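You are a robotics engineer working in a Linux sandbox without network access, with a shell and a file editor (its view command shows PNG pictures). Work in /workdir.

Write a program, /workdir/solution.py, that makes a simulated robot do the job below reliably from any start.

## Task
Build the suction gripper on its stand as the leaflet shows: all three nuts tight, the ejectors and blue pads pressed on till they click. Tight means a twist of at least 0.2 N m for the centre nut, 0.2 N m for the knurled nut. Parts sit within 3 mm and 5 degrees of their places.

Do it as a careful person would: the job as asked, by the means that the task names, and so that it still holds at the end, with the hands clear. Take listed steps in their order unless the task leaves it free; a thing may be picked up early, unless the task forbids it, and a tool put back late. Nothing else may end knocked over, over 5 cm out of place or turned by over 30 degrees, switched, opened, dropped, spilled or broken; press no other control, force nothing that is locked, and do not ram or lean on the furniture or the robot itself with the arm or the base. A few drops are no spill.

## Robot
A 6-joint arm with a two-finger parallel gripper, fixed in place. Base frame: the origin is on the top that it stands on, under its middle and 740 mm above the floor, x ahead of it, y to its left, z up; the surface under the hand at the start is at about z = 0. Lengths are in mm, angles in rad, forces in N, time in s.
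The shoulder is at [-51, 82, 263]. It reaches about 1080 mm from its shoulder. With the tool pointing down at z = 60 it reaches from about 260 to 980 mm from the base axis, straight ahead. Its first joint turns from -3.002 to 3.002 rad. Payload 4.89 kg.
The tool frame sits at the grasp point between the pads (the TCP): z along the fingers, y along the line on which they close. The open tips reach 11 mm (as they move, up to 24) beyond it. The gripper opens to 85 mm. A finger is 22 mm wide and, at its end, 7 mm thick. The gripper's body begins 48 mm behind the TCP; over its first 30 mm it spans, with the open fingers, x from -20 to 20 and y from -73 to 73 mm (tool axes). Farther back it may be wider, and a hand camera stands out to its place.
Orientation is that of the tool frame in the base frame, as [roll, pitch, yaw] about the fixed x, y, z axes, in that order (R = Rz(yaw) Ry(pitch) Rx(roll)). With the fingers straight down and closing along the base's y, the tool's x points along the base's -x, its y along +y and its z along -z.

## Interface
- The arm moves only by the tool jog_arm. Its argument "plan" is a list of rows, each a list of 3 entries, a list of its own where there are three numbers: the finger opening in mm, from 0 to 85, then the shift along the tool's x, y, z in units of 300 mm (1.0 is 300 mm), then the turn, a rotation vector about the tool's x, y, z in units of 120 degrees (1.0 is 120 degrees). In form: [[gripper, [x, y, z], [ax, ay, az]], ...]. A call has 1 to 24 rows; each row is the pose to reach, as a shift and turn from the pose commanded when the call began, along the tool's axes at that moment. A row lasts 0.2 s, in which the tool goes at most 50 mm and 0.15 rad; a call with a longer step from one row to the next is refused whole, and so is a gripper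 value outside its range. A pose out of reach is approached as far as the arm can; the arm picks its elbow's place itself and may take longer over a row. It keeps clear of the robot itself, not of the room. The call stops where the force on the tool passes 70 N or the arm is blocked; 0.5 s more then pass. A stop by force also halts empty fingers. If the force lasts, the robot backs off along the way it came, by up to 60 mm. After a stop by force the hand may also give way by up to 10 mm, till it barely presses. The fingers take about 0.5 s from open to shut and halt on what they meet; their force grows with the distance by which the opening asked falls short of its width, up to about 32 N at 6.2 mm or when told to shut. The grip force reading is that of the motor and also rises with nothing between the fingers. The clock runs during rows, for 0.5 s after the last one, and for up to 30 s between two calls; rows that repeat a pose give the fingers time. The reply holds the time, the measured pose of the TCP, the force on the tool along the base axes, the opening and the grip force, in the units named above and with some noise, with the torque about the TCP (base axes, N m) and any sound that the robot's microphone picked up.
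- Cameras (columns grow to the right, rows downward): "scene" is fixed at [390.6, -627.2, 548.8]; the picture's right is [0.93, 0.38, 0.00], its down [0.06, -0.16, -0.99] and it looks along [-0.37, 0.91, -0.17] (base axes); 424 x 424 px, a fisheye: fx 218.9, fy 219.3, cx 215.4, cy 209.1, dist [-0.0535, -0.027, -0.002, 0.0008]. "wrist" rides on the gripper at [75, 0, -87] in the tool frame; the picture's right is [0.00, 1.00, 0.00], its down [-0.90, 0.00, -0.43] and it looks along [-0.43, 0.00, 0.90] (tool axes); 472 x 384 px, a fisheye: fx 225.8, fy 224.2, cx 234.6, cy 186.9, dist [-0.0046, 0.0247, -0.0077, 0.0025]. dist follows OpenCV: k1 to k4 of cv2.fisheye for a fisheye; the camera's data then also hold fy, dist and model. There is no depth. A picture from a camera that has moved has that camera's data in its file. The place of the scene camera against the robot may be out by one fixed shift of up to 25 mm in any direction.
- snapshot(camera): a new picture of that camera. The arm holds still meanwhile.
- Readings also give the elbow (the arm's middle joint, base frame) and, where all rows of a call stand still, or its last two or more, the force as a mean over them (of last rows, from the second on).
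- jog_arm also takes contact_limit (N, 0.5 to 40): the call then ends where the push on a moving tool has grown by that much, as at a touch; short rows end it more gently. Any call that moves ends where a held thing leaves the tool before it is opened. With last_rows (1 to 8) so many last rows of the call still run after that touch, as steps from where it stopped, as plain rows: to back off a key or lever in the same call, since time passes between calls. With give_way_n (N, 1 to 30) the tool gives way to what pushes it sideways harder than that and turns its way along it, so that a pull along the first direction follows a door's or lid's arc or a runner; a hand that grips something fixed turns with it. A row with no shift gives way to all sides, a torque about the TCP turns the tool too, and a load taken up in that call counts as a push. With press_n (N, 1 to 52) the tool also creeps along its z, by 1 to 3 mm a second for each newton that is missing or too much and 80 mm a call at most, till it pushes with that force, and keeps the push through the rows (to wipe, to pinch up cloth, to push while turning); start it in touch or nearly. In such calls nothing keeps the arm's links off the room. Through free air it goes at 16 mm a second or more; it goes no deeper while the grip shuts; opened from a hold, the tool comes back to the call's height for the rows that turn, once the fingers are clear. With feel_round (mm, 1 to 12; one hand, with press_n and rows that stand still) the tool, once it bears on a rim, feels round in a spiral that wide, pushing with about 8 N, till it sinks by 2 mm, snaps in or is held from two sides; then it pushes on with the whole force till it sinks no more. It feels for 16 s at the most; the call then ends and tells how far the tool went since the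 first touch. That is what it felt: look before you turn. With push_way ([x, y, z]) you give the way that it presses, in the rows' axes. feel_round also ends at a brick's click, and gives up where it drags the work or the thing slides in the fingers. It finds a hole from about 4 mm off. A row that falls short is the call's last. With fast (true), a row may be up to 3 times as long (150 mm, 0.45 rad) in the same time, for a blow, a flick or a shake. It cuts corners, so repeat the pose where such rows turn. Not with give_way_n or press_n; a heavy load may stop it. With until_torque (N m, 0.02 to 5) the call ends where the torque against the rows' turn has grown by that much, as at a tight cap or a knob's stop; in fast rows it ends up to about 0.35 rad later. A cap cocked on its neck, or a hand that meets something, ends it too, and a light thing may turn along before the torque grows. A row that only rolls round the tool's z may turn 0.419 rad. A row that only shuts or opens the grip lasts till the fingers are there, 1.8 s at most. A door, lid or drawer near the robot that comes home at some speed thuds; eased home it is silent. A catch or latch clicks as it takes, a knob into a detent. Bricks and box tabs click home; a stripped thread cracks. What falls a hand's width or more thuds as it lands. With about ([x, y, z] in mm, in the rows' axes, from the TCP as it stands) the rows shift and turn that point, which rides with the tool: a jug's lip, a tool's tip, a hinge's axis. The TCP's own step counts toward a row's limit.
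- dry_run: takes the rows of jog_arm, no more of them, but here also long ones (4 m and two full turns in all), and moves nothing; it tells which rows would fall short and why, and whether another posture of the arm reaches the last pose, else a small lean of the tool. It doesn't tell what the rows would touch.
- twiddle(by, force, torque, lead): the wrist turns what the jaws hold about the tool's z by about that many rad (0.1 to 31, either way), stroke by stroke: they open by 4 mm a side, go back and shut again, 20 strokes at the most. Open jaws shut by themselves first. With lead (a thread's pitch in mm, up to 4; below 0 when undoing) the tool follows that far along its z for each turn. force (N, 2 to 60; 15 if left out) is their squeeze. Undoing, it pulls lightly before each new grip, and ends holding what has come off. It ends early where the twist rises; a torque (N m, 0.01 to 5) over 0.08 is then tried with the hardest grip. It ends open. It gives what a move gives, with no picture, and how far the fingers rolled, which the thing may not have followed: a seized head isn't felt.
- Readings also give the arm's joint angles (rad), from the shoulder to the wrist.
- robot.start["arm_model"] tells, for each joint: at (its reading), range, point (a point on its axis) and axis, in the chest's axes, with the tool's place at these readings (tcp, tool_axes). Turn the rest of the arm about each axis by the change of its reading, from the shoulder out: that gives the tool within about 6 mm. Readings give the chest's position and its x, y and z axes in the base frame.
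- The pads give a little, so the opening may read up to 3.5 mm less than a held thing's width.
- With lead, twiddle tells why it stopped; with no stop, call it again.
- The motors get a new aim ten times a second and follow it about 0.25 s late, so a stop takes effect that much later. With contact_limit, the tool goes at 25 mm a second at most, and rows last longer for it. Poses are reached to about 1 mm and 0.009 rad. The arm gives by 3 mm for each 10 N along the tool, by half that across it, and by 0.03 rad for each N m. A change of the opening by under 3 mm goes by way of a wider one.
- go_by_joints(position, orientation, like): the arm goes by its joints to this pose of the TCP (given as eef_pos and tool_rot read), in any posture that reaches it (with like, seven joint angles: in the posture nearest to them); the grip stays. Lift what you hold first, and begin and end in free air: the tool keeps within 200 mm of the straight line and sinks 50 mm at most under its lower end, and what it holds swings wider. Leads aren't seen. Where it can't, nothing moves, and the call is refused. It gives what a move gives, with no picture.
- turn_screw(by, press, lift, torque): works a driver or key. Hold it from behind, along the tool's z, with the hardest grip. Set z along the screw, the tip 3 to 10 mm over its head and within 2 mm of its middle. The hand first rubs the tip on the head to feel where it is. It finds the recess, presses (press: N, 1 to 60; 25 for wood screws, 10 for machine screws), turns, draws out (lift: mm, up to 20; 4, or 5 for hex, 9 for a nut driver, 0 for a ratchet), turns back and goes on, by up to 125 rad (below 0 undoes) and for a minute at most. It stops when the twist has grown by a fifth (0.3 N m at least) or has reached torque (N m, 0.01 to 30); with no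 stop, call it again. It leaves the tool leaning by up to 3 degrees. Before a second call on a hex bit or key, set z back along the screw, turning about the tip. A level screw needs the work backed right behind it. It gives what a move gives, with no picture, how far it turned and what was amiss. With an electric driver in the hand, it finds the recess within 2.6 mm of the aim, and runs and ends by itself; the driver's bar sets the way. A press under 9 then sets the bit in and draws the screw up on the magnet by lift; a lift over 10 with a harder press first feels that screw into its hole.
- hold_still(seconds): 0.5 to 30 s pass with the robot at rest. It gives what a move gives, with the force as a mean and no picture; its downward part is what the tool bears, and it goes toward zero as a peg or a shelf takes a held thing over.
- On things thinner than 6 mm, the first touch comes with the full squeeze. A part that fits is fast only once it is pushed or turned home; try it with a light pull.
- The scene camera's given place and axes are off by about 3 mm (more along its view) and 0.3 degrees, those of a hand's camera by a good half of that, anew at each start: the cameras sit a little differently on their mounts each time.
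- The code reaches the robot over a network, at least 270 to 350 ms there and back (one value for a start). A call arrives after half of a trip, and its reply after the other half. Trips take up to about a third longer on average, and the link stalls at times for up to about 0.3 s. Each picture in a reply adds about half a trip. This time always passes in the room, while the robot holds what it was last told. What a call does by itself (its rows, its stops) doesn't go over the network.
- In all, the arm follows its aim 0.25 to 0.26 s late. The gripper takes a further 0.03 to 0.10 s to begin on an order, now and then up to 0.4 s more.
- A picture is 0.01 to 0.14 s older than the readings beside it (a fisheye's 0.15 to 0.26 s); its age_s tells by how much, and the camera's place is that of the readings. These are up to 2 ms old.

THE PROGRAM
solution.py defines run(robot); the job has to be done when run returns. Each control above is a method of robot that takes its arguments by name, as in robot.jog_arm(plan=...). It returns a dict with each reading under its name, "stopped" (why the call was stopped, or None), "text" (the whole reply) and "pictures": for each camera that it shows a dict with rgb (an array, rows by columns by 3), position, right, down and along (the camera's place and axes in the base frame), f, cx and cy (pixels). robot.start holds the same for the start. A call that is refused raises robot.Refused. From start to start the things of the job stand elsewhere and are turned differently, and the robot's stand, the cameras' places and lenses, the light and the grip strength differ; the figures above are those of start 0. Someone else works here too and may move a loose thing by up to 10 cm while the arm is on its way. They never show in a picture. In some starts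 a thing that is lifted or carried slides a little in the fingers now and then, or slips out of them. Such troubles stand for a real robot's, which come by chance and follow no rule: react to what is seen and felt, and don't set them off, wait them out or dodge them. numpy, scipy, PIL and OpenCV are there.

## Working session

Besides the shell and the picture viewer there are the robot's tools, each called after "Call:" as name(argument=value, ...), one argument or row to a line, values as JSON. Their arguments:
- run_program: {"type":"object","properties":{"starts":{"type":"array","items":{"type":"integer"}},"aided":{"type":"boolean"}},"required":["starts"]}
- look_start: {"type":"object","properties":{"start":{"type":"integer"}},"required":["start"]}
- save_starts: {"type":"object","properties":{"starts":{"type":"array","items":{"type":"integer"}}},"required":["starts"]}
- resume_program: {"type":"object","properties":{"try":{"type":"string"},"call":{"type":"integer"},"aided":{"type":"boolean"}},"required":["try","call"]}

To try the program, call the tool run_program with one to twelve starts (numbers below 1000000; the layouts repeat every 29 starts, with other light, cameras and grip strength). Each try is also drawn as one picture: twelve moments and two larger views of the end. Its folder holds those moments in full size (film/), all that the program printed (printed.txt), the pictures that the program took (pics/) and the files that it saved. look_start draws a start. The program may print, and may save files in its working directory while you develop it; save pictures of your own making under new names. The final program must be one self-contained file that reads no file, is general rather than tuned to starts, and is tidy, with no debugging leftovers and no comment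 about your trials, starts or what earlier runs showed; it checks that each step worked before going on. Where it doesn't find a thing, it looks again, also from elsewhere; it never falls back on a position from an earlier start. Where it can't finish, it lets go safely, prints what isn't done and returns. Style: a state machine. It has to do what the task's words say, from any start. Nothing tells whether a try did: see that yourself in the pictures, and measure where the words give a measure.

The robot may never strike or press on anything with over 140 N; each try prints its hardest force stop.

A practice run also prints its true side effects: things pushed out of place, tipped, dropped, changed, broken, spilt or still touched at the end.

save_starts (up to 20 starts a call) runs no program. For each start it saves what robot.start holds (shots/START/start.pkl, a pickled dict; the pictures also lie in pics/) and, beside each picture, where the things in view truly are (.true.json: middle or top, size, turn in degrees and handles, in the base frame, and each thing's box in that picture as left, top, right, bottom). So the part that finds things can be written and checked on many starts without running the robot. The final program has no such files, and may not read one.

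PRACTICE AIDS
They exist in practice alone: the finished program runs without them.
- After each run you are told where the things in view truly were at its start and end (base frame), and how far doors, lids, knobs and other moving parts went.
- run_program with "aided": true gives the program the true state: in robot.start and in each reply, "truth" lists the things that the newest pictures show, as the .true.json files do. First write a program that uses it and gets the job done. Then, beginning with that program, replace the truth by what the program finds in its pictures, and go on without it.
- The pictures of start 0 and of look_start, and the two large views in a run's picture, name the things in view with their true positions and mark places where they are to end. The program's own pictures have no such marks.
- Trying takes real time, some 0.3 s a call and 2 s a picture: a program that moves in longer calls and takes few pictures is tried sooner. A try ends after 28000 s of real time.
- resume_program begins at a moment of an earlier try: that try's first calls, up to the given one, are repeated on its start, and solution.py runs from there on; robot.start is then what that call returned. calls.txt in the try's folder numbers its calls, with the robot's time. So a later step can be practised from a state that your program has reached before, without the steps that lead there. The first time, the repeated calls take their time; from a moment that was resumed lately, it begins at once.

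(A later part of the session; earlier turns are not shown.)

```bash
cd /workdir && cat dev/p5_parts.py
```

```text
# ----------------------------------------------------------------- the parts

SIDES = (-1, 1)
STEEP, TOPPLED, UPSIDE_DOWN = 0.72, 1.0, 2.2
DOWELS, DECK = 19.0, 86.0
BEAM_STUDS, EJECTOR_SEATS, POSTS = 122.0, 64.0, list(itertools.product((-17.0, 17.0), (-51.0, 51.0)))


def drilled(shape, top):
    for (z, face), (x, radius) in itertools.product(((top, 1), (0.2, -1)), ((0, 4.2), (DOWELS, 3.2), (-DOWELS, 3.2))):
        shape.ring(z, radius, HOLE, x, face=face)
    return shape


def slab(half_x, half_y, height, rods):
    shape = Shape([block(half_x, half_y, 0, height)], rods).rim(height - 0.2, half_x, half_y, PALE, wall=height - 0.2)
    return drilled(shape.silhouette(PALE, [0], GRAZING), height - 0.2)


def stand_shape():
    shape = Shape([block(70, 55, 0, 10)], [(0, 0, 10, 40, 27), (0, 0, 40, 50, 31), (0, 0, 50, 97, 3.9)]
                  + [(s * DOWELS, 0, 50, 81, 3) for s in SIDES])
    shape.rim(8.5, 69.8, 54.9, DARK, wall=8.5).ring(50, 30.9, LIGHT, wall=10).flank(53, 93, 3.8, ANY)
    for s in SIDES:
        shape.flank(53, 78, 2.9, ANY, s * DOWELS)
        shape.ring(11.5, 4.6, LIGHT, s * 57, -42).ring(11.5, 4.6, LIGHT, s * 57, 42)
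    return shape


def beam_shape():
    studs = [(s * BEAM_STUDS, 0, 12, 35, 3.9) for s in SIDES]
    dowels = [(s * BEAM_STUDS + t * DOWELS, 0, 12, 19, 2.9) for s in SIDES for t in SIDES]
    pins = [(s * EJECTOR_SEATS + t * 10, 0, 12, 20, 2.4) for s in SIDES for t in SIDES]
    shape = slab(150, 20, 12, studs + dowels + pins)
    for x, *_ in pins:
        shape.flank(13, 18, 2.35, GOLD, x).ring(19, 2.2, GOLD, x, wall=7)
    return shape


def plate_shape():
    rods = [(x, y, *piece) for x, y in POSTS
            for piece in ((8, 12, 7.5), (12, 31, 4.8), (31, 33, 5.9), (33, 42, 2.8))]
    shape = slab(28, 62, 8, rods)
    for x, y in POSTS:
        shape.ring(32.8, 5.85, GOLD, x, y, wall=2).flank(36, 40, 2.8, GOLD, x, y)
    return shape


def ejector_shape():
    shape = Shape([block(18.6, 8.7, 0.1, 23.8)], [(0, 0, 24, 35.5, 6)] + [(s * 13, 0, 24, 29, 4.6) for s in SIDES])
    shape.silhouette(DARK, [0]).ring(35, 6, (1, 0, 0), wall=11).flank(26, 33, 6, (1, 0, 0))
    return shape.ring(29, 4.6, BLUE, -13).ring(29, 4.6, BLUE, 13)


STAND, BEAM, PLATE, EJECTOR = stand_shape(), beam_shape(), plate_shape(), ejector_shape()
ADAPTER = drilled(Shape(rods=[(0, 0, 0.2, 19.8, 27.7)]).silhouette(RED, [0]), 19.8)
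CENTRE_NUT = Shape(rods=[(0, 0, 5.2, 14, 13.8), (0, 0, 0, 5.2, 7.8)])
CENTRE_NUT.ring(14, 13.7, ANY).ring(14, 4.2, ANY).flank(6, 13, 13.8, ANY)
CENTRE_NUT.ring(5.2, 13.7, ANY, face=-1).ring(0, 4.2, HOLE, face=-1).ring(0, 7.8, ANY, wall=5.2, face=-1)
KNURLED_NUT = Shape(rods=[(0, 0, 5.3, 13.9, 13.63), (0, 0, 0, 5.3, 7.7)]).silhouette(DARK, [0, 1])
PAD = Shape(rods=[(0, 0, 0, 9, 6.4), (0, 0, 10.3, 11.3, 9.2), (0, 0, 19.3, 20.2, 10.1), (0, 0, 9, 19.3, 7)])
PAD.silhouette(BLUE, [0, 1, 2])


def tray_shape(half_x, half_y, height, boxes):
    shape = Shape([block(half_x, half_y, 0, height), *boxes]).rim(height, half_x, half_y, DARK, wall=height)
    for sx, sy in itertools.product(SIDES, SIDES):
        shape.ring(height + 0.7, 2.9, LIGHT, sx * (half_x - 7), sy * (half_y - 7.3))
    return shape


PLATE_RACK = tray_shape(100, 62, 4, [block(87, 4, 4, 16, y=s * 40) for s in SIDES])
BEAM_REST = tray_shape(99.7, 30, 4, [block(4, 26, 4, 16, x=s * 80) for s in SIDES])
PAD_TRAY = tray_shape(109.4, 54.7, 8, [block(2.2, 2.2, 8, 13, x, s * 30) for x in (-78, -26, 26, 78) for s in SIDES])


def lying(height, lift, roll=0.0, pitch=0.0, turns=1, period=2 * PI):
    """Poses of a thing that is rolled and pitched about the point at that height
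    on its axis, with this point at lift above the mat, in so many turns."""
    return [level((0, 0, lift), period * i / turns) @ spin(y=pitch) @ spin(x=roll) @ shift(z=-height)
            for i in range(turns)]


@dataclasses.dataclass(eq=False)
class Kind:
    """A sort of thing: how it is found, held and put on."""
    name: str
    shape: Shape
    paint: str                          # it shows as a patch of this paint,
    half: tuple                         # of this half size,
    height: float                       # this high over the mat
    count: int = 1
    usual: tuple = (np.eye(4),)         # poses that it lies in, about
    odd: tuple = ()                     # the same when it has toppled
    leans: bool = False                 # whether it is flat and may lie aslant on other things
    symmetry: int = 2                   # turns in which it is the same; many if it is round
    faces: tuple = ()                   # (turn, width) of each way to close the fingers on its sides
    waist: float = 0.0                  # height of the middle of those faces
    depths: tuple = ()                  # how far the tips may go past the waist, best first
    offsets: tuple = (0,)               # how far off its middle it may be held
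    joint: str = "rests"                # rests, screws or snaps
    entry: float = 0.0                  # height over its seat at which it meets the pins

    def holds(self, T):
        """For each way to close the fingers on it as it lies: the frame of the finger tips, and the width."""
        waist, top = self.waist * (0.77 if tilt_of(T) > UPSIDE_DOWN else 1), self.shape.solid.high[2]
        sides = [(spin(z=face) @ shift(z=waist) @ FLIP, width) for face, width in self.faces]
        if self.leans:
            return sides + [(spin(z=face) @ shift(0, s * (10 - width / 2), self.waist) @ spin(x=-s * PI / 2), 2 * self.waist)
                            for face, width in self.faces for s in SIDES]
        return sides + [(shift(z=top / 2) @ spin(x=s * PI / 2), top) for s in SIDES if self.odd]

    def patches(self):
        """The half size and height of its patch; a flat part on its long edge shows another."""
        edge = tuple(half if half == max(self.half) else self.waist for half in self.half)
        return [(self.half, self.height)] + [(edge, 2 * min(self.half))] * self.leans

    def settled(self, T):
        """How it lies on the mat once it has been let go at T."""
        if not self.leans or tilt_of(T) > 1.3:
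            return T
        points = at(T, self.shape.skin)
        foot = points[points[:, 2] < points[:, 2].min() + 0.5].mean(0)
        T = pose(foot, turn(unit(np.cross(T[:3, 2], UP)) * tilt_of(T))) @ shift(*-foot) @ T
        return level(T[:3, 3] * (1, 1, 0), yaw_of(T))

    @property
    def spread(self):
        return np.array([15, 15, 12, 0.3, 0.3, 0.3] if self.leans else [15, 15, FIXED, FIXED, FIXED, 0.3])


def all_round(width):
    return tuple((i * PI / 12, width) for i in range(24))


def slants(height, table):
    return [T for lift, roll, pitch in table for T in lying(height, lift, roll, pitch)]


STANDS = Kind("stand", STAND, "plain", (70, 55), 12)
TRAYS = [Kind("plate rack", PLATE_RACK, "grey", (100, 62), 5), Kind("pad tray", PAD_TRAY, "grey", (109, 55), 8),
         Kind("beam rest", BEAM_REST, "plain", (100, 30), 5)]
ADAPTERS = Kind("flange adapter", ADAPTER, "red", (27, 27), 19, usual=lying(0, 0, turns=10, period=PI),
                faces=all_round(55.5), waist=10, depths=(6, 2, -3), entry=47)
BEAMS = Kind("cross beam", BEAM, "white", (150, 20), 22, leans=True,
             usual=slants(12, [(12, 0, 0), (28, 0, 0), (25, 0, 0.1), (25, 0, -0.1),
                               (24, 0.3, 0), (24, -0.3, 0), (24, 0.6, 0), (24, -0.6, 0)]),
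             odd=lying(6, 20, roll=PI / 2, turns=2) + lying(6, 20, roll=2.18, turns=2),
             faces=((0, 40), (PI, 40)), waist=6, depths=(4, 2.5, 1, -0.5, -2),
             offsets=(0, 10, -10, 20, -20, 32, -32), entry=27)
PLATES = Kind("pad plate", PLATE, "white", (28, 62), 14, count=2, leans=True,
              usual=slants(8, [(8, 0, 0), (22, 0, 0), (18, 0.2, 0), (18, -0.2, 0), (18, 0, 0.3), (18, 0, -0.3)]),
              odd=lying(42, 0, roll=PI) + lying(4, 28, pitch=PI / 2, turns=2) + lying(4, 28, pitch=1.77, turns=2),
              faces=((PI / 2, 56), (-PI / 2, 56)), waist=4, depths=(2.5, 1, -0.5),
              offsets=(0, 10, -10, 20, -20, 32, -32, 44, -44), entry=23)
NUT = dict(odd=lying(14, 0, roll=PI) + lying(9.6, 13.8, roll=PI / 2, turns=24), symmetry=12, faces=all_round(27.6),
           waist=9.6, depths=(6.5, 4.5, 2.5, 0.5, -1.5), offsets=(0, 4, -4, 8, -8), joint="screws", entry=15)
CENTRE_NUTS = Kind("centre nut", CENTRE_NUT, "white", (13, 13), 14, **NUT)
KNURLED_NUTS = Kind("knurled nut", KNURLED_NUT, "black", (13, 13), 11, count=2, **NUT)
EJECTORS = Kind("ejector", EJECTOR, "navy", (16, 16), 29, count=2, usual=lying(0, 0, turns=8, period=PI),
                odd=lying(14, 9, roll=PI / 2, turns=30) + lying(14, 19, pitch=PI / 2, turns=24),
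                faces=((0, 18), (PI, 18), (PI / 2, 37.6), (-PI / 2, 37.6)), waist=13, depths=(7, 4, 1, -3),
                offsets=(0, 5, -5, 10, -10), joint="snaps", entry=8)
PADS = Kind("pad", PAD, "blue", (10, 10), 20, count=8, symmetry=12,
            odd=lying(20.7, 0, roll=PI) + lying(11.3, 9.3, roll=1.28, turns=18) + lying(11.3, 9.7, roll=1.53, turns=18),
            faces=all_round(20), waist=15, depths=(9, 6.5, 4, 1.5), offsets=(0, 4, -4, 8, -8), joint="snaps", entry=8)
FINDING_ORDER = [BEAMS, PLATES, *TRAYS, ADAPTERS, PADS, EJECTORS, KNURLED_NUTS, CENTRE_NUTS]


class Seat:
    """The place of one part, on the stand or on a part in an earlier seat."""

    def __init__(self, kind, base, x, y, z):
        self.kind, self.base, self.offset = kind, base, shift(x, y, z)
        self.part, self.done, self.flipped = None, False, False
        self.setbacks = self.moves = self.sweeps = 0

    @property
    def goal(self):
        return self.base.T @ self.offset

    @property
    def T(self):
        return self.goal if self.part is None else self.part.T


def leaflet_order(stand):
    beam = Seat(BEAMS, stand, 0, 0, 70)
    plates = [Seat(PLATES, beam, s * BEAM_STUDS, 0, 12) for s in SIDES]
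    return [Seat(ADAPTERS, stand, 0, 0, 50), beam, Seat(CENTRE_NUTS, stand, 0, 0, 82), *plates,
            *[Seat(KNURLED_NUTS, beam, s * BEAM_STUDS, 0, 20) for s in SIDES],
            *[Seat(EJECTORS, beam, s * EJECTOR_SEATS, 0, 12) for s in SIDES],
            *[Seat(PADS, plate, x, y, 34) for plate in plates for x, y in POSTS]]
```

```bash
cd /workdir && cat dev/p6_find.py; cat tmp/lib.py; cat tmp/w.sh
```

```text
# ------------------------------------------------------------ finding things

def ramp(x, low, high):
    return np.clip((x - low) / (high - low), 0, 1)


def paints(colours, mat_colour):
    """How far each colour belongs to each paint, judged against the mat in the same picture."""
    red, green, blue = np.moveaxis(np.log((colours + 6) / (mat_colour + 6)), -1, 0)
    red, blue = red - green, blue - green
    grey = ramp(red, 0.10, 0.22) * ramp(red, 0.6, 0.45) * ramp(blue, -0.08, 0.02) * ramp(blue, 0.45, 0.3)
    return {"red": ramp(red, 0.5, 0.75),
            "blue": ramp(blue, 0.25, 0.42) * ramp(red, 0.0, -0.12),
            "navy": ramp(blue, 0.25, 0.45) * ramp(red, -0.12, -0.02),
            "plain": grey,
            "white": grey * ramp(green, -0.25, 0.0),
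            "grey": grey * ramp(green, 0.05, -0.15),
            "black": ramp(green, -0.55, -0.85) * ramp(red, 0.05, 0.15) * ramp(red, 0.6, 0.45) * ramp(blue, 0.5, 0.35)}


class Chart:
    """The mat from above, in cells, as some views show it."""
    CELL = 2.5

    def __init__(self, mat, views, others):
        self.mat, self.layers = mat, []
        xs, ys = (np.arange(-size / 2, size / 2, self.CELL) for size in (MAT_LENGTH, MAT_DEPTH))
        self.cells = np.stack([*np.meshgrid(xs, ys), np.zeros((len(ys), len(xs)))], -1)
        coarse = at(mat, self.cells[2::4, 2::4] + 15 * UP)
        for view in views:
            sight = view.eye - coarse
            weight = ramp(unit(sight)[..., 2], 0.5, 1.0) ** 2 / (sight ** 2).sum(-1) * 1e5
            near = weight > 0
            weight[near] *= view.sees(coarse[near], others)
            colours = view.colours(coarse[weight > 0] - 15 * UP)
            if is_green(colours).sum() > 30:
                weight = cv2.resize(cv2.erode(weight, np.ones((3, 3))), self.cells.shape[1::-1])
                self.layers.append((view, weight, np.median(colours[is_green(colours)], axis=0)))

    def painted(self, paint, height):
        total, weights = np.zeros((2, *self.cells.shape[:2]))
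        for view, weight, mat_colour in self.layers:
            seen = weight > 0
            colours = view.colours(at(self.mat, self.cells[seen] + height * UP))
            total[seen] += weight[seen] * paints(colours, mat_colour)[paint]
            weights += weight
        return (total / np.maximum(weights, 0.01)).astype(np.float32)

    def patches(self, paint, height, half, count):
        """Poses of the best patches of that paint and half size, as (score, pose)."""
        image = self.painted(paint, height)
        size = int((np.hypot(*half) + 10) / self.CELL)
        offsets = np.mgrid[-size:size + 1, -size:size + 1][::-1].transpose(1, 2, 0) * self.CELL
        yaws = [0.0] if half[0] == half[1] else np.arange(0, PI, min(0.2, 8 / max(half)))
        scores = []
        for yaw in yaws:
            local = np.abs(offsets @ turn((0, 0, yaw))[:2, :2])
            beyond = np.linalg.norm(local, axis=2) - half[0] if len(yaws) == 1 else (local - half).max(2)
            inside, border = beyond < 0, (beyond > 3) & (beyond < 10)
            kernel = inside / inside.sum() - 0.7 * border / border.sum()
            scores.append(cv2.filter2D(image, -1, kernel.astype(np.float32), borderType=cv2.BORDER_CONSTANT))
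        best, turns = np.max(scores, axis=0), np.argmax(scores, axis=0)
        found = []
        for _ in range(count):
            _, score, _, (column, row) = cv2.minMaxLoc(best)
            found.append((score, self.mat @ level(self.cells[row, column], yaws[turns[row, column]])))
            cv2.circle(best, (column, row), int(max(15, 1.2 * min(half)) / self.CELL), -1, -1)
        return found


def best_views(point, views, count):
    seeing = [view for view in views if view.sees(point[None])[0]]
    return sorted(seeing, key=lambda v: np.linalg.norm(v.eye - point) / max(unit(v.eye - point)[2], 0.1))[:count]


def middle_of(kind, T):
    return at(T, kind.waist * UP)


def seed_of(part):
    """The level pose from which a search would have started for the part."""
    along_y = part.kind.half[1] > part.kind.half[0]
    return level(middle_of(part.kind, part.T), yaw_of(part.T @ spin(z=PI / 2 * along_y)) - PI / 2 * along_y)


def same_spot(thing, kind, T, distance):
    return thing.kind is kind and np.linalg.norm(middle_of(kind, thing.T) - middle_of(kind, T)) < distance


class Bench:
    """What is known of the bench: its furniture, its fixtures and the parts on it."""

    def __init__(self, mat):
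        self.mat = mat
        self.table = Thing(MAT, mat)
        self.furniture = [Thing(PANEL, mat), Thing(ROBOT_STAND, np.eye(4))]
        self.unknown = [Thing(Shape([block(MAT_LENGTH / 2, MAT_DEPTH / 2, -40, 95)]), mat)]
        self.fixtures, self.loose, self.built = [], [], []
        self.doubts, self.phantoms = [], []

    def things(self, without=()):
        """Everything that lies on the mat."""
        return [t for t in self.fixtures + self.built + self.loose if t not in without]

    def obstacles(self, without=()):
        return [self.table] + self.unknown + self.things(without) + self.furniture

    def around(self, T, kind, without=()):
        """What may hide a thing of this kind there."""
        return blockers(t for t in self.things(without) if t in self.built
                        or apart(t.T, T) < t.shape.solid.radius + kind.shape.solid.radius + 70)

    def missing(self, kind):
        return kind.count - sum(t.kind is kind for t in self.things())

    def floor(self, point):
        """The height of what lies under this point: the mat, a fixture's plate or a built part."""
        heights = [0.0]
        for thing in self.fixtures + [t for t in self.built if t.kind.leans or t.kind is ADAPTERS]:
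            half, local = thing.shape.solid.half[0], at(inverse(thing.T), point)
            if (np.abs(local[:2]) < half[:2]).all() and local[2] > -15:
                heights.append(thing.T[2, 3] + 2 * half[2])
        return max(heights)

    def identify(self, kind, seed, views, without=()):
        """The pose in which a thing of this kind best fits the views near the seed, and how well."""
        others = self.around(seed, kind, without)
        distance = np.linalg.norm(views[0].eye - seed[:3, 3])
        reach = np.clip(0.3 * max(kind.half), 4, 9) * views[0].focal[0] / distance
        reaches = (1.3 * reach + 1, 0.7 * reach + 1, 2.5, 1.5)
        floor = self.floor(seed[:3, 3]) if max(kind.half) < 30 else DECK * (seed[2, 3] > DECK / 2)
        seed = level((*seed[:2, 3], floor), yaw_of(seed))
        best = (seed, 0.0)
        for guesses, handicap in (((seed @ guess for guess in kind.usual), 0.0),
                                  (self.toppled(kind, seed, views, others), 0.04)):
            while best[1] < 0.93 and (guess := next(guesses, None)) is not None:
                T, score = fit(kind.shape, guess, views, others, kind.spread, reaches)
                best = max(best, (T, score - handicap), key=lambda pair: pair[1])
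        if kind is BEAMS:
            again = [fit(BEAM, best[0] @ shift(x=s * DOWELS), views, others, kind.spread, reaches[1:]) for s in SIDES]
        elif kind.faces and not kind.leans and best[1] < 0.7:
            T, score = fit(kind.shape, best[0], views, others, (6, 6, 6, 0.1, 0.1, 0.2), reaches)
            again = [(T, score - 0.12)]
        else:
            again = []
        return max([best] + again, key=lambda pair: pair[1])

    def toppled(self, kind, seed, views, others):
        """The few toppled poses near the seed whose outlines meet most edges."""
        for view in views[:2]:
            guesses, reach = [], 16 * view.focal[0] / np.linalg.norm(view.eye - seed[:3, 3])
            for T in (seed @ odd for odd in kind.odd):
                share, pixels = Outline(kind.shape, T, view, others).best_shift(reach)
                middle = middle_of(kind, T)
                moved = view.on_plane(view.project(middle) + pixels, middle[2])
                rise = self.floor(moved) - seed[2, 3]
                guesses.append((-share, len(guesses), shift(*moved - middle + rise * UP) @ T))
            yield from (T for _, _, T in sorted(guesses)[:4])

    def could_be(self, kind, T):
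        """Whether a thing of this kind may lie there: on the mat or on something, and in nothing."""
        points = at(T, kind.shape.skin)
        inside = (np.abs(at(inverse(self.mat), middle_of(kind, T))[:2]) < (MAT_LENGTH / 2, MAT_DEPTH / 2)).all()
        borne = -6 < points[:, 2].min() < 35 or any(t.room(points) < 20 for t in self.built)
        return inside and borne and not (kind in TRAYS and any(apart(t.T, T) < 80 for t in self.fixtures)) \
            and not any(t.room(points) < -3.5 or same_spot(t, kind, T, 17) for t in self.things() + self.furniture)

    def detect(self, views):
        """Adds what the views show of the things that are still missing, on the mat or on the assembly."""
        self.scan(Chart(self.mat, views, blockers(self.furniture + [t for t in self.built if t.kind.leans])), views)
        if any(t.kind.leans for t in self.built):
            self.scan(Chart(shift(z=DECK) @ self.mat, views, blockers(self.furniture)), views)

    def seeds(self, chart, kind):
        """Places at which the chart may show a thing of this kind, and their tops, as long as one is missing."""
        for half, height in kind.patches():
            for patch, seed in chart.patches(kind.paint, height, half, kind.count + 12) if self.missing(kind) else []:
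                if patch > (0.08 if kind is EJECTORS else 0.3) and self.missing(kind):
                    yield seed, seed[:3, 3] + height * UP

    def scan(self, chart, views):
        for kind in FINDING_ORDER:
            doubts = []
            for seed, top in self.seeds(chart, kind):
                taken = kind.faces and any(t.room(top[None] - 5 * UP) < 3 for t in self.loose if t.kind is not BEAMS)
                seeing, afloat = best_views(top, views, 3), self.floor(top) < seed[2, 3] - 15
                if taken or afloat or not seeing:
                    continue
                T, score = self.identify(kind, seed, seeing)
                if score > 0.48 and self.could_be(kind, T) and not any(same_spot(t, kind, T, 10) for t in self.phantoms):
                    if score > (0.82 if kind.joint != "rests" or tilt_of(T) > STEEP else 0.72):
                        self.add(Thing(kind.shape, T, kind, seeing))
                    else:
                        doubts.append((score, Thing(kind.shape, T, kind, seeing)))
            doubts = [thing for _, thing in sorted(doubts, key=lambda pair: -pair[0])]
            doubts = [d for i, d in enumerate(doubts) if not any(same_spot(t, kind, d.T, 10) for t in doubts[:i])]
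            if kind not in TRAYS:
                self.doubts += doubts[:self.missing(kind) + 2]
            elif doubts and self.missing(kind):
                self.add(doubts[0])

    def add(self, thing):
        (self.fixtures if thing.kind in TRAYS else self.loose).append(thing)

    def open_doubts(self):
        """The doubtful sightings that may still be of a missing part."""
        self.doubts = [d for d in self.doubts if self.missing(d.kind) and self.could_be(d.kind, d.T)
                       and not any(same_spot(t, d.kind, d.T, 10) for t in self.phantoms)]
        return self.doubts

    def confirm(self, part, views, lenience):
        """Takes a doubtful sighting for a part if closer views bear it out."""
        kind, views = part.kind, views or part.views
        T, score = self.identify(kind, seed_of(part), views)
        plain = kind.joint == "screws" or kind.leans and tilt_of(T) > STEEP
        if score + lenience > (0.66 if plain else 0.52) and self.could_be(kind, T):
            self.add(Thing(part.shape, T, kind, views))
        else:
            self.phantoms.append(part)

    @staticmethod
    def turned_over(part, T, view, others):
        """Whether the part lies the other way up, at T; it takes views from two sides to tell."""
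        middle = middle_of(part.kind, T)
        views = [v for v in part.views if unit(v.eye - middle) @ unit(view.eye - middle) < 0.95]
        if not views:
            return False
        old, new = (fit(part.shape, P, [view] + views, others, part.kind.spread, (4, 2, 1.5))[1] for P in (part.T, T))
        return new > old + 0.1

    def refresh(self, part, view):
        """Measures a loose part again; tells whether it is still there."""
        kind, others = part.kind, self.around(part.T, part.kind, [part])
        play = (4, 4, 1, 0.02, 0.02, 0.15) if kind.leans else (4, 4, FIXED, FIXED, FIXED, 0.15)
        T, score = fit(kind.shape, part.T, [view], others, play, (6, 4, 2, 1.5))
        if score < 0.93 and not kind.leans:
            other, better = self.identify(kind, seed_of(part), [view], [part])
            if better > score + 0.05 and (score < 0.5 or other[:3, 2] @ T[:3, 2] > -0.9
                                          or self.turned_over(part, other, view, others)):
                T, score = other, better
        if score < 0.5:
            return False
        part.views = [view] + (part.views[:3] if apart(T, part.T) < 2.5 else [])
        part.T = fit(kind.shape, T, part.views, others, kind.spread, (2, 1.5))[0] if kind.leans else T
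        return True
import sys,pickle,glob,os,json
exec(''.join(open(f).read() for f in sorted(glob.glob('/workdir/dev/p[1-8]_*.py'))))
np.set_printoptions(precision=2,suppress=True,linewidth=170)
_a=np.arctan2(0.431,0.9023); NOM=pose([75,0,-87.25],np.array([[0,1,0],[-np.cos(_a),0,-np.sin(_a)],[-np.sin(_a),0,np.cos(_a)]]).T)
RUNS=sorted([r.split('/')[-2] for r in glob.glob('/workdir/runs/01[012]*/survey.pkl')],key=lambda s:int(s.split('start')[1]))
def draw(view,items,S=4,half=(70,60),centre=None,others=()):
    c=view.project(items[0][1][:3,3] if centre is None else np.array(centre,float)); x0=int(c[0]-half[0]); y0=int(c[1]-half[1])
    M=np.array([[S,0,-(x0-0.5)*S-0.5],[0,S,-(y0-0.5)*S-0.5]],float)
    im=cv2.warpAffine(view.rgb[:,:,::-1].copy(),M,(int(2*half[0]*S),int(2*half[1]*S)),flags=cv2.INTER_CUBIC)
    for shape,T in items:
        o=Outline(shape,T,view,others).search(1.5); m=o.misses(T) if len(o.points) else []
        for p,w,e in zip(o.pixels,o.weights,m):
            q=M@[p[0],p[1],1]
            cv2.circle(im,(int(q[0]*16),int(q[1]*16)),18,(0,255,255) if (w>0.25 and abs(e)<0.8) else (255,0,255),-1,cv2.LINE_AA,4)
    return im
def grid(ims,n,out='/workdir/tmp/a.png'):
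    ims=list(ims)
    while len(ims)%n: ims.append(np.zeros_like(ims[0]))
    cv2.imwrite(out,np.vstack([np.hstack(ims[i:i+n]) for i in range(0,len(ims),n)]))
def survey(run):
    d=pickle.load(open(f'/workdir/runs/{run}/survey.pkl','rb'))
    d['views']=[View(pic,given_pose(pic)@inverse(NOM),NOM,w) for tag,pic,tool,w in d['log']]; return d
def tri(obs):
    A=np.zeros((3,3));b=np.zeros(3)
    for v,uv in obs:
        d=v.rays(uv); M=np.eye(3)-np.outer(d,d); A+=M; b+=M@v.eye
    P=np.linalg.solve(A,b)
    return P,[round(float(np.linalg.norm(v.project(P)-uv)),1) for v,uv in obs]
def ortho(v,T,w,h,res,z=0):
    xs=np.arange(-w/2,w/2+1e-6,res); ys=-np.arange(-h/2,h/2+1e-6,res)
    P=at(T,np.stack([*np.meshgrid(xs,ys),np.full((len(ys),len(xs)),z)],-1))
    return v.colours(P)[:,:,::-1].astype(np.uint8).copy()
KIND={k.name:k for k in FINDING_ORDER+[STANDS]}
def load(run):
    d=pickle.load(open(glob.glob(f'/workdir/runs/{run}*/views.pkl')[0],'rb')); V=[]
    for t,rgb,tool,op,f,c,dist,held,things in d['views']:
        v=View(dict(f=f[0],fy=f[1],cx=c[0],cy=c[1],dist=dist,rgb=rgb),tool,d['mount'],op); v.t,v.held,v.things=t,held,things; V.append(v)
    d['V']=V; return d
def label(im,t): cv2.putText(im,str(t),(4,16),0,0.55,(0,0,255),2); return im
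def raw(v,P,S=4,half=(50,45)): return draw(v,[],S,half,P)
def bench_at(d,i,drop=None):
    b=Bench(d['mat']); b.unknown=[]; b.furniture.append(Thing(LEAFLET,d['leaflet']))
    st=[T for n,T in d['V'][i].things if n=='stand'][0]
    for n,T in d['V'][i].things:
        k=KIND[n]
        if drop is not None and np.linalg.norm(T[:3,3]-drop)<25 and k.faces: continue
        (b.fixtures if not k.faces else b.built if T[2,3]>45 and np.linalg.norm(at(inverse(st),T[:3,3])[:2]/(160,70))<1.3 else b.loose).append(Thing(k.shape,T,k))
    return b
def track(d,name,P=None,R=150):
    last=None
    for i,tr in enumerate(d['truths']):
        cur=sorted((tuple(t['centre']),t['tilt']) for t in tr or [] if name in t['name'] and (P is None or np.linalg.norm(np.array(t['centre'])-P)<R))
        if cur and cur!=last: print(i,d['V'][i].t,cur); last=cur
import types,time
def job_at(d,i,drop=None):
    J=Job.__new__(Job); J.arm=Kinematics(d['start']); b=J.bench=bench_at(d,i,drop)
    J.planner=Planner(J.arm,pose(at(b.mat,(0,-150,250)),FLIP[:3,:3]))
    J.home=level(at(b.mat,(0,-170,330)),yaw_of(b.mat)-PI/2)@FLIP
    J.hand=types.SimpleNamespace(mount=d['mount'],aim=J.home,T=J.home,width=85,opening=85,reply={'joint angles':[0]*7,'time_s':0})
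    J.grasper=Grasper(J.planner,b,J.hand); J.seats=leaflet_order([t for t in b.fixtures if t.kind is STANDS][0]); J.hints=[];J.shunned=[];J.bad_spots=[];J.held=None;J.setbacks=0
    for s in J.seats:
        for t in b.built:
            if t.kind is s.kind and apart(t.T,s.goal)<8: s.part=t; s.done=True
    J.seat=next((s for s in J.seats if not s.done),None)
    return J
def show(g,p): return g and 'cost %.1f sq %d flip %d open %d back %d worldlean %d tip %s'%(g.cost,g.square,g.flipped,g.opening,g.back,np.degrees(PI-tilt_of(p.T@g.tool)),at(g.tool,(0,0,tip_reach(g.width))))
#!/bin/bash
# w.sh run_start t0 t1
awk -v a=$2 -v b=$3 '$1>=a && $1<=b' /workdir/runs/$1/log.txt | sed 's/array//g; s/np.float64//g; s/  */ /g; s/\[ /[/g; s/; the commanded pose.*//; s/worldlean/wl/' | cut -c1-${4:-170}
```

```bash
cd /workdir && cat dev/p7_grasp.py; cat dev/p3_world.py
```

```text
# -------------------------------------------------------------------- grasps

FITS = ((0.0, 6.0, 3.0), (0.5, 4.0, 1.5), (1.6, 2.5, 0.3))     # cost, gap beside the part, growth of the fingers
TRAVEL_ROOM = 11.0
REGRASP_COST, TOPPLED_COST, FLIP_COST = 3.0, 7.0, 0.7


@dataclasses.dataclass
class Grasp:
    """tool is the tool's pose in the part's frame.  A square grasp is along the part's axis.
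    After any other the part is set down, turned in one of the rests."""
    tool: np.ndarray
    width: float
    opening: float
    square: bool
    cost: float
    flipped: bool
    rests: list
    back: float = 0.0
    way_out: tuple = ()


def grasp_options(kind, T):
    """All grasps of a part that lies at T, as (cost, numbers), cheapest first."""
    options = []
    for hold, (frame, width) in enumerate(kind.holds(T)):
        up = (T @ frame)[2, :3]
        if abs(up[1]) > (0.8 if kind.leans else 0.35):
            continue
        plumb, sideways = np.arctan2(-up[0], -up[2]), hold < len(kind.faces)
        rolls = (0, 0.2, -0.2, 0.4, -0.4) if kind.leans and sideways and tilt_of(T) < TOPPLED else (0,)
        leans = [0.0] + [wrap(plumb + 0.17 * i) for i in range(-8, 9) if abs(wrap(plumb + 0.17 * i)) > 0.08]
        for lean, roll, depth, offset in itertools.product(leans, rolls, kind.depths, kind.offsets):
            square = sideways and lean == roll == 0 and abs(offset) <= (22 if kind.leans else 5 * (kind.joint != "screws"))
            cost = (REGRASP_COST * (not square) + abs(wrap(lean - plumb)) + 0.6 * abs(lean) * (sideways or kind.leans) + 5 * abs(roll)
                    + 1.8 * (kind.depths[0] - depth) / (kind.depths[0] - kind.depths[-1]) + 2.5 * (depth == kind.depths[-1])
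                    + 2 * abs(offset) / max(max(kind.offsets), 1) + 0.3 * (width > kind.faces[0][1]))
            if abs(wrap(lean - plumb)) < 1.4:
                options.append((cost, hold, lean, roll, depth, offset, square))
    return sorted(options)


def headroom(tool, width):
    """How high the lowest point of the hand is over the mat."""
    wrist = (at(tool, WRIST_SPHERES[:, :3])[:, 2] - WRIST_SPHERES[:, 3]).min() - 7
    return min(wrist, at(tool, gripper_points(round(width)))[:, 2].min())


def ways_to_rest(kind, T, frame, sideways):
    """Groups of turns in which a part taken from T may be set down, each with its cost, best first.
    A flat part is let go at a slant from which it falls flat, a small one is righted a quarter
    turn at a time, and what can't be righted is moved as it lies."""
    as_it_lies, toppled = [pose(R=T[:3, :3])], tilt_of(T) > TOPPLED
    if kind.leans:
        axis = 1.05 * frame[:3, 1] if sideways else 0.7 * frame[:3, 0]
        yield 0.0, [np.eye(4)]
        yield 1.0, [pose(R=turn(s * axis)) for s in SIDES] if toppled else as_it_lies
    elif sideways:
        pitches = (0.0,) if tilt_of(T) < UPSIDE_DOWN else (PI / 2, -PI / 2)
        yield 0.0, [spin(y=pitch) @ pose(R=(FLIP @ inverse(frame))[:3, :3]) for pitch in pitches]
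    if toppled:
        yield TOPPLED_COST, as_it_lies


def resting_poses(kind, rests, width, held):
    """Of these turns, those in which the held part can be set down, as poses over the origin."""
    poses = []
    for T in rests:
        T = shift(z=-at(T, kind.shape.skin)[:, 2].min()) @ T
        tool = T @ inverse(held)
        if headroom(tool, width) > -1.7:
            poses.append(T)
    return poses


class Grasper:
    """Chooses how to take a part, where to put it aside and how to hold it over its seat."""

    def __init__(self, planner, bench, hand):
        self.planner, self.bench, self.hand = planner, bench, hand

    def best(self, part, things, seat=None, shunned=(), limit=np.inf):
        """The cheapest grasp that clears the things; a square one has to suit the seat as well."""
        kind, arm, holds = part.kind, self.planner.arm, part.kind.holds(part.T)
        in_reach, best = {}, None
        for cost, hold, lean, roll, depth, offset, square in grasp_options(kind, part.T):
            if cost >= limit:
                break
            if not in_reach.get((hold, lean, roll), True):
                continue
            frame, width = holds[hold]
            depth += width / 2 * abs(np.sin(roll))
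            width = width * np.cos(roll) + 2 * kind.waist * abs(np.sin(roll))
            tool = frame @ shift(offset * kind.leans) @ spin(y=lean) @ spin(x=roll) \
                @ shift(offset * (not kind.leans), 0, depth - tip_reach(width))
            T, held = part.T @ tool, inverse(tool)
            if headroom(T, width) < 1.0:
                continue
            for extra, turns in ways_to_rest(kind, part.T, frame, hold < len(kind.faces)):
                if rests := resting_poses(kind, turns, width, held):
                    square, cost = square and not extra, cost + extra
                    break
            else:
                rests = []
            if cost >= limit or not (square or rests):
                continue
            if (hold, lean, roll) not in in_reach:
                in_reach[hold, lean, roll] = all(self.planner.free(T @ shift(z=z), np.zeros((0, 3)), things, -14)
                                                 for z in (0, -45))
            q = arm.joints(T) if in_reach[hold, lean, roll] else None
            if q is None:
                continue
            cost += 0.06 * abs(q[5]) + sum(2.0 for S in shunned if apart(S, T) < 15 and np.linalg.norm(gap(S, T)[3:]) < 0.4)
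            for cramp, space, grow in FITS:
                grasp = Grasp(tool, width, round(width + 2 * space), square, cost + cramp, arm.flipped, rests)
                if grasp.cost < limit and self.reachable(part, grasp, grow, things):
                    if square and seat is not None and self.seating(seat, width, held) is None:
                        grasp.square, grasp.cost = False, grasp.cost + REGRASP_COST
                    if (grasp.square or rests) and grasp.cost < limit:
                        best, limit = grasp, grasp.cost
                    break
        return best

    def reachable(self, part, grasp, grow, things):
        """Whether the fingers get to the part and out again with it; notes the ways in the grasp."""
        free, T = self.planner.free, part.T @ grasp.tool
        opened, closed = gripper_points(grasp.opening, grow), gripper_points(round(grasp.width), grow)
        near = [t for t in things + [part] if apart(t.T, T) < t.shape.solid.radius + 130]
        if any(t.room(at(T, opened), cap=1.0) < 1.0 for t in near) \
                or not free(T, opened, things + [part], 1.0) or not free(T, closed, things, 1.0):
            return False
        for grasp.back in range(12, 150, 12):
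            hover = T @ shift(z=-grasp.back)
            if not free(hover, opened, things + [part], 1.0):
                return False
            if grasp.back > 40 and free(hover, opened, things + [part], TRAVEL_ROOM):
                break
        eye = (hover @ self.hand.mount)[:3, 3]
        top = at(part.T, part.shape.skin[::7])
        if np.mean(np.any([t.shape.solid.hides(at(inverse(t.T), top), at(inverse(t.T), eye))
                           for t in things if t.kind and apart(t.T, part.T) < 300] or [[0]], axis=0)) > 0.5:
            return False
        load = at(inverse(grasp.tool), part.shape.skin)
        least = np.minimum([t.room(at(T, load)) for t in things], 0.5) - 0.8
        points = np.vstack([gripper_points(round(grasp.width)), load])
        for rise, way in ((0, UP), (0, -T[:3, 2]), (8, unit(-T[:3, 2] * (1, 1, 0.2)))):
            first = shift(z=rise) @ T
            for distance in (3, 7, *range(12, 170, 12)):
                last = shift(*distance * way) @ first
                if not free(last, points, things, least):
                    break
                if distance > 20 and free(last, points, things, TRAVEL_ROOM):
                    grasp.way_out = [inverse(T) @ P for P in (first, last)[rise == 0:]]
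                    return True
        return False

    def seating(self, seat, width, held):
        """The turn of the seat's goal at which the hand can put the held part there, or None."""
        things, options = self.bench.obstacles(self.bench.loose), []
        for i in range(seat.kind.symmetry):
            goal = seat.goal @ spin(z=2 * PI * i / seat.kind.symmetry)
            q = self.planner.arm.joints(goal @ inverse(held))
            if q is not None:
                options.append((abs(q[5]), i, goal))
        for grow, least in ((3.0, 0.5), (1.0, 0.0)):
            points = np.vstack([gripper_points(round(width) + extra, grow) for extra in (0, 8)])
            for _, _, goal in sorted(options):
                if all(self.planner.free(shift(z=rise) @ goal @ inverse(held), points, things, least)
                       for rise in (0, 20, 45, 75)):
                    return goal
        return None

    def needs_flip(self, seat):
        """Whether the seat is in reach only with the wrist flipped."""
        kind, reached = seat.kind, []
        frame, width = kind.holds(seat.goal)[0]
        tool = frame @ shift(z=kind.depths[0] - tip_reach(width))
        for flipped in (False, True):
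            with self.planner.arm.posture(flipped):
                reached.append(self.seating(seat, width, inverse(tool)) is not None)
        return reached == [False, True]

    def free_spot(self, part, grasp, held, ghosts, shunned, flipped):
        """A pose on the bare mat at which the held part can be left, and taken up again in that posture."""
        bench, kind = self.bench, part.kind
        things = bench.obstacles([part])
        xs, ys = (np.arange(45 - size / 2, size / 2 - 44, 20) for size in (MAT_LENGTH, MAT_DEPTH))
        spots = at(bench.mat, np.stack([*np.meshgrid(xs, ys), np.zeros((len(ys), len(xs)))], -1).reshape(-1, 3))
        radii = np.linalg.norm((spots - self.planner.arm.hub)[:, :2], axis=1)
        spots = spots[(radii > 340) & (radii < (560 if flipped or self.planner.arm.flipped else 800))]
        spots = spots[np.argsort(np.linalg.norm(spots - part.T[:3, 3], axis=1)
                                 + 0.5 * np.linalg.norm(spots - bench.fixtures[0].T[:3, 3], axis=1))]
        above = [spots + z * UP for z in (3, 75)]
        clear = np.min([t.shape.solid.distances(at(inverse(t.T), points)).min(0)
                        for t in things[1:] + ghosts for points in above], axis=0)
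        opened = gripper_points(round(grasp.width) + 12, 2.0)
        for room in (34, 22, 12):
            for spot in spots[clear > room + min(kind.half)]:
                if any(np.linalg.norm(spot - S[:3, 3]) < 50 for S in shunned):
                    continue
                options = []
                for rest, i in itertools.product(resting_poses(kind, grasp.rests, grasp.width, held), range(18)):
                    T = level(spot, yaw_of(bench.mat) + i * PI / 9) @ rest
                    q = self.planner.arm.joints(T @ inverse(held))
                    if q is not None:
                        options.append((abs(q[5] - self.hand.reply["joint angles"][6]) + 3 * abs(q[4] - PI / 2), len(options), T))
                for _, _, T in sorted(options):
                    lying_there, tool = Thing(kind.shape, kind.settled(T), kind), T @ inverse(held)
                    outline = np.vstack([at(P, kind.shape.skin) for P in (T, lying_there.T)])
                    edge = np.abs(at(inverse(bench.mat), outline)[:, :2]).max(0) - (MAT_LENGTH / 2, MAT_DEPTH / 2)
                    if edge.max() > -25 or any(t.room(outline) < room for t in things[1:] + ghosts):
                        continue
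                    if not all(self.planner.free(P, opened, things[1:], 4.0) for P in
                               (tool, shift(z=40) @ tool, tool @ shift(z=-30), tool @ shift(z=-60))):
                        continue
                    with self.planner.arm.posture(flipped):
                        if self.best(lying_there, things + ghosts, limit=1.5 if tilt_of(lying_there.T) < 0.1 else 9):
                            return T
                    break
        return None


# --------------------------------------------------------- obstacles and ways

class Thing:
    """A shape in its place, with the latest views that show it there."""

    def __init__(self, shape, T, kind=None, views=()):
        self.shape, self.T, self.kind, self.views = shape, T, kind, list(views)

    def room(self, centres, radii=0.0, cap=40.0):
        """The least distance between this thing and those spheres, up to the cap."""
        solid = self.shape.solid
        local = self.T[:3, :3].T @ (centres.T - self.T[:3, 3:])
        near = np.maximum(solid.low[:, None] - local, local - solid.high[:, None]).max(0) - radii < cap
        if not near.any():
            return cap
        return min(cap, (solid.distances(local[:, near].T).min(0) - (radii + np.zeros(len(near)))[near]).min())


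def blockers(things):
    return [(thing.shape.solid, thing.T) for thing in things]


WRIST_SPHERES = np.array([(0, 0, -95, 39), (0, 0, -130, 40), (0, 0, -170, 42), (0, 0, -210, 44),
                          (0, 0, -260, 46), (80, 0, -100, 26), (48, 0, -120, 24)], float)
CASINGS = np.array([-17, 8, 21, 3, 3])      # from the upper arm on, how far each link stands out of its spheres


def spacing(spheres, others):
    return (np.linalg.norm(spheres[:, None, :3] - others[:, :3], axis=2) - spheres[:, 3:] - others[:, 3]).min()


class Planner:
    """Finds ways on which the arm and the points that ride on the tool touch nothing."""

    def __init__(self, kinematics, home):
        self.arm, self.home = kinematics, kinematics.coordinates(home)

    def body(self, T, points):
        """Spheres that cover the arm at this pose and the places of the points,
        or None if it is out of reach or brings the robot too near to itself."""
        q = self.arm.joints(T)
        if q is None:
            return None
        links = self.arm.spheres(q)
        trunk, forearm, wrist = links[:3].reshape(-1, 4), links[4], links[5:].reshape(-1, 4)
        head = np.c_[at(T, WRIST_SPHERES[:, :3]), WRIST_SPHERES[:, 3]]
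        load = np.c_[at(T, points), np.zeros(len(points))]
        hand = np.vstack([head, load[::len(load) // 120 + 1]])
        if spacing(hand, trunk) < 28 or spacing(wrist, trunk) < 15 or spacing(hand, forearm) < 24:
            return None
        links[2:, :, 3] += CASINGS[:, None]
        return np.vstack([*links[2:], head + (0, 0, 0, 3)]), load[:, :3]

    def each_room(self, T, body, things, caps):
        spheres, load = body
        size = np.sqrt(((load - T[:3, 3]) ** 2).sum(1).max(initial=0))
        for thing, cap in zip(things, caps):
            room = thing.room(spheres[:, :3], spheres[:, 3], cap)
            if len(load) and apart(thing.T, T) < size + thing.shape.solid.radius + cap:
                room = thing.room(load, cap=room)
            yield room

    def rooms(self, T, points, things):
        body = self.body(T, points)
        return None if body is None else np.array(list(self.each_room(T, body, things, itertools.repeat(40.0))))

    def free(self, T, points, things, least):
        """Whether the pose is in reach, with that much room (one figure, or one for each thing)."""
        body, least = self.body(T, points), np.broadcast_to(least, len(things))
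        return body is not None and all(room >= cap for room, cap in zip(self.each_room(T, body, things, least), least))

    def leg(self, a, b, step=45.0):
        """Poses from a (left out) to b, both given as the arm's coordinates."""
        count = 1
        while True:
            poses = [self.arm.tool(a + f * (b - a)) for f in np.linspace(0, 1, count + 1)]
            steps = np.array([gap(A, B) for A, B in zip(poses, poses[1:])])
            need = max(np.linalg.norm(steps[:, :3], axis=1).max(), 320 * np.linalg.norm(steps[:, 3:], axis=1).max()) / step
            if need <= 1:
                return poses[1:]
            count = int(count * need) + 1

    def way(self, A, B, points, things, margin=15.0):
        """Poses that lead from A to B, with a halt at each corner, or None."""
        a, b = self.arm.coordinates(A), self.arm.coordinates(B)
        end = self.rooms(B, points, things)
        if end is None or a is None:
            return None
        begin = self.rooms(A, points, things)
        least = np.minimum(margin, np.minimum(end, end if begin is None else begin) - 2)

        def clear(c, d, step=15.0):
            poses = self.leg(c, d, step)[:-1 if d is b else None]
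            poses = [T for T in poses if begin is not None or apart(T, A) > 60]
            return all(self.free(T, points, things, least) for T in poses)

        for route in itertools.chain(self.routes(a, b), self.grown_routes(a, b, clear)):
            stops = [a, *route, b]
            legs = [(c, d) for c, d in zip(stops, stops[1:]) if np.abs(c - d).max() > 1e-6]
            if all(clear(c, d, step) for step in (60, 15) for c, d in legs):
                return [T for c, d in legs for T in self.leg(c, d) + [self.arm.tool(d)]][:-2] + [B]
        return None

    def routes(self, a, b):
        """The plain routes, lowest first."""
        def raised(c, height, reach):
            via = c.copy()
            via[2] = max(height, c[2])
            via[1] = np.clip(c[1], reach, 700 - 1.5 * via[2] if self.arm.flipped else 860 - 0.3 * via[2])
            return via

        yield []
        for reach, height in itertools.product((0, 330, 430), (100, 160, 220, 300)):
            up_a, up_b = raised(a, height, reach), raised(b, height, reach)
            yield from ([up_a, up_b], [up_a, np.r_[up_a[:3], up_b[3:]], up_b], [up_a, np.r_[up_b[:3], up_a[3:]], up_b])

    def grown_routes(self, a, b, clear):
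        """A route found by growing a tree of random steps from each end till the two meet."""
        random, scale = np.random.default_rng(0), np.array([500, 1, 1, 250, 250, 100])
        trees = [[a]], [[b]]
        for i in range(240):
            tree, other = trees[i % 2], trees[1 - i % 2]
            branch = tree[random.integers(len(tree))]
            pull = self.arm.coordinates(self.arm.tool(branch[-1]) @ shift(z=-60)) if i < 6 else None
            node = branch[-1] + (random.normal(size=6) + (0, 0, 0.7, 0, 0, 0)) * 60 / scale if pull is None else pull
            if not clear(branch[-1], node):
                continue
            tree.append(branch + [node])
            nearest = min(other, key=lambda nodes: np.linalg.norm((nodes[-1] - node) * scale))
            for route in itertools.islice(self.routes(node, nearest[-1]), 0, 13, 6):
                stops = [node, *route, nearest[-1]]
                if all(clear(c, d, 60) for c, d in zip(stops, stops[1:])):
                    yield (branch + stops + nearest[-2::-1])[::-1 if i % 2 else 1][1:-1]


# ------------------------------------------------------------------ the bench

MAT_LENGTH, MAT_DEPTH = 1280.0, 700.0
MAT = Shape([block(MAT_LENGTH / 2, MAT_DEPTH / 2, -40, 0)]).rim(0, MAT_LENGTH / 2, MAT_DEPTH / 2, GREEN)


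def is_green(colours):
    red, green, blue = np.moveaxis(colours, -1, 0)
    return (green > 1.12 * red + 3) & (green > 0.98 * blue) & (green > 45)


def find_mat(views):
    """The pose of the green mat: x along it, y toward its back, where the robot stands."""
    cell, count = 10.0, 300
    steps = (np.arange(count) - (count - 1) / 2) * cell
    points = np.stack([*np.meshgrid(steps, steps), np.zeros((count, count))], -1).reshape(-1, 3)
    green, seen = np.zeros((2, len(points)), bool)
    for view in views:
        near = np.flatnonzero(np.linalg.norm(points - view.eye, axis=1) < 2.6 * view.eye[2])
        near = near[view.sees(points[near])]
        seen[near] = True
        green[near] |= is_green(view.colours(points[near]))
    votes = np.where(green, 1.0, -0.4 * seen).reshape(count, count).astype(np.float32)
    best = (-np.inf,)
    for degrees in np.arange(0, 180, 1.5):
        matrix = cv2.getRotationMatrix2D(((count - 1) / 2,) * 2, degrees, 1)
        sums = cv2.boxFilter(cv2.warpAffine(votes, matrix, (count, count)), -1,
                             (int(MAT_LENGTH / cell), int(MAT_DEPTH / cell)), normalize=False)
        _, score, _, (column, row) = cv2.minMaxLoc(sums)
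        best = max(best, (score, np.radians(degrees), steps[column] - cell / 2, steps[row] - cell / 2))
    score, yaw, x, y = best
    T = level((0, 0, 0), yaw) @ shift(x, y)
    if at(inverse(T), (0, 0, 0))[1] < 0:
        T = T @ spin(z=PI)
    return fit(MAT, T, views, spread=(30, 30, 0.1, 1e-4, 1e-4, 0.03), reaches=(8, 5, 3))[0], score


PANEL = Shape([(-MAT_LENGTH / 2 - 20, MAT_DEPTH / 2 - 5, 0, MAT_LENGTH / 2 + 20, MAT_DEPTH / 2 + 80, 720)])
ROBOT_STAND = Shape([(-150, -235, 76, 150, 140, 100)], [(0, 0, 0, 76, 132), (-100, -180, 100, 1300, 45)])
SLOPE = np.array([0, 0.451, 0.892])
LEAFLET, LEAFLET_ZONE = (Shape([(-half, 0.506 * z + 1, 0, half, 195, z + 19) for z in range(0, 266, 19)])
                         for half in (212, 320))
LEAFLET.line((-210, 0, 0), (210, 0, 0), -SLOPE, (1, 0, 0))
for end in (-1, 1):
    LEAFLET.line((210 * end, 0, 0), (210 * end, 0, 0) + 200 * SLOPE, (end, 0, 0), (1, 0, 0))


def find_leaflet(mat, views):
    """The pose of the leaflet's lower edge, which stands on the back half of the mat."""
    across, rising = np.linspace(-190, 190, 12), np.linspace(10, 70, 4)
    inside = [(x, 0, 0) + 14 * SLOPE for x in across] + [(x, 0, 0) + s * SLOPE for x in (-198, 198) for s in rising]
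    outside = [(x, -12, 0) for x in across] + [(x, 0, 0) + s * SLOPE for x in (-222, 222) for s in rising]
    points, signs = np.array(inside + outside), np.repeat([-1, 1], len(inside))
    poses = [mat @ level((x, y, 0), yaw) for x in range(-300, 301, 10) for y in range(-20, 221, 10)
             for yaw in np.arange(-0.35, 0.36, 0.04)]
    points = np.array([at(T, points) for T in poses])
    scores = sum(((is_green(view.colours(points)) - 0.5) * view.sees(points) * signs).mean(1)
                 for view in views) / len(views)
    T = poses[scores.argmax()]
    board = Shape([(-200, 100, 0, 200, 195, 1)])
    board.tops = LEAFLET.tops
    return fit(board, T, views, spread=(20, 20, 0.1, 1e-4, 1e-4, 0.05), reaches=(6, 4, 2))
```

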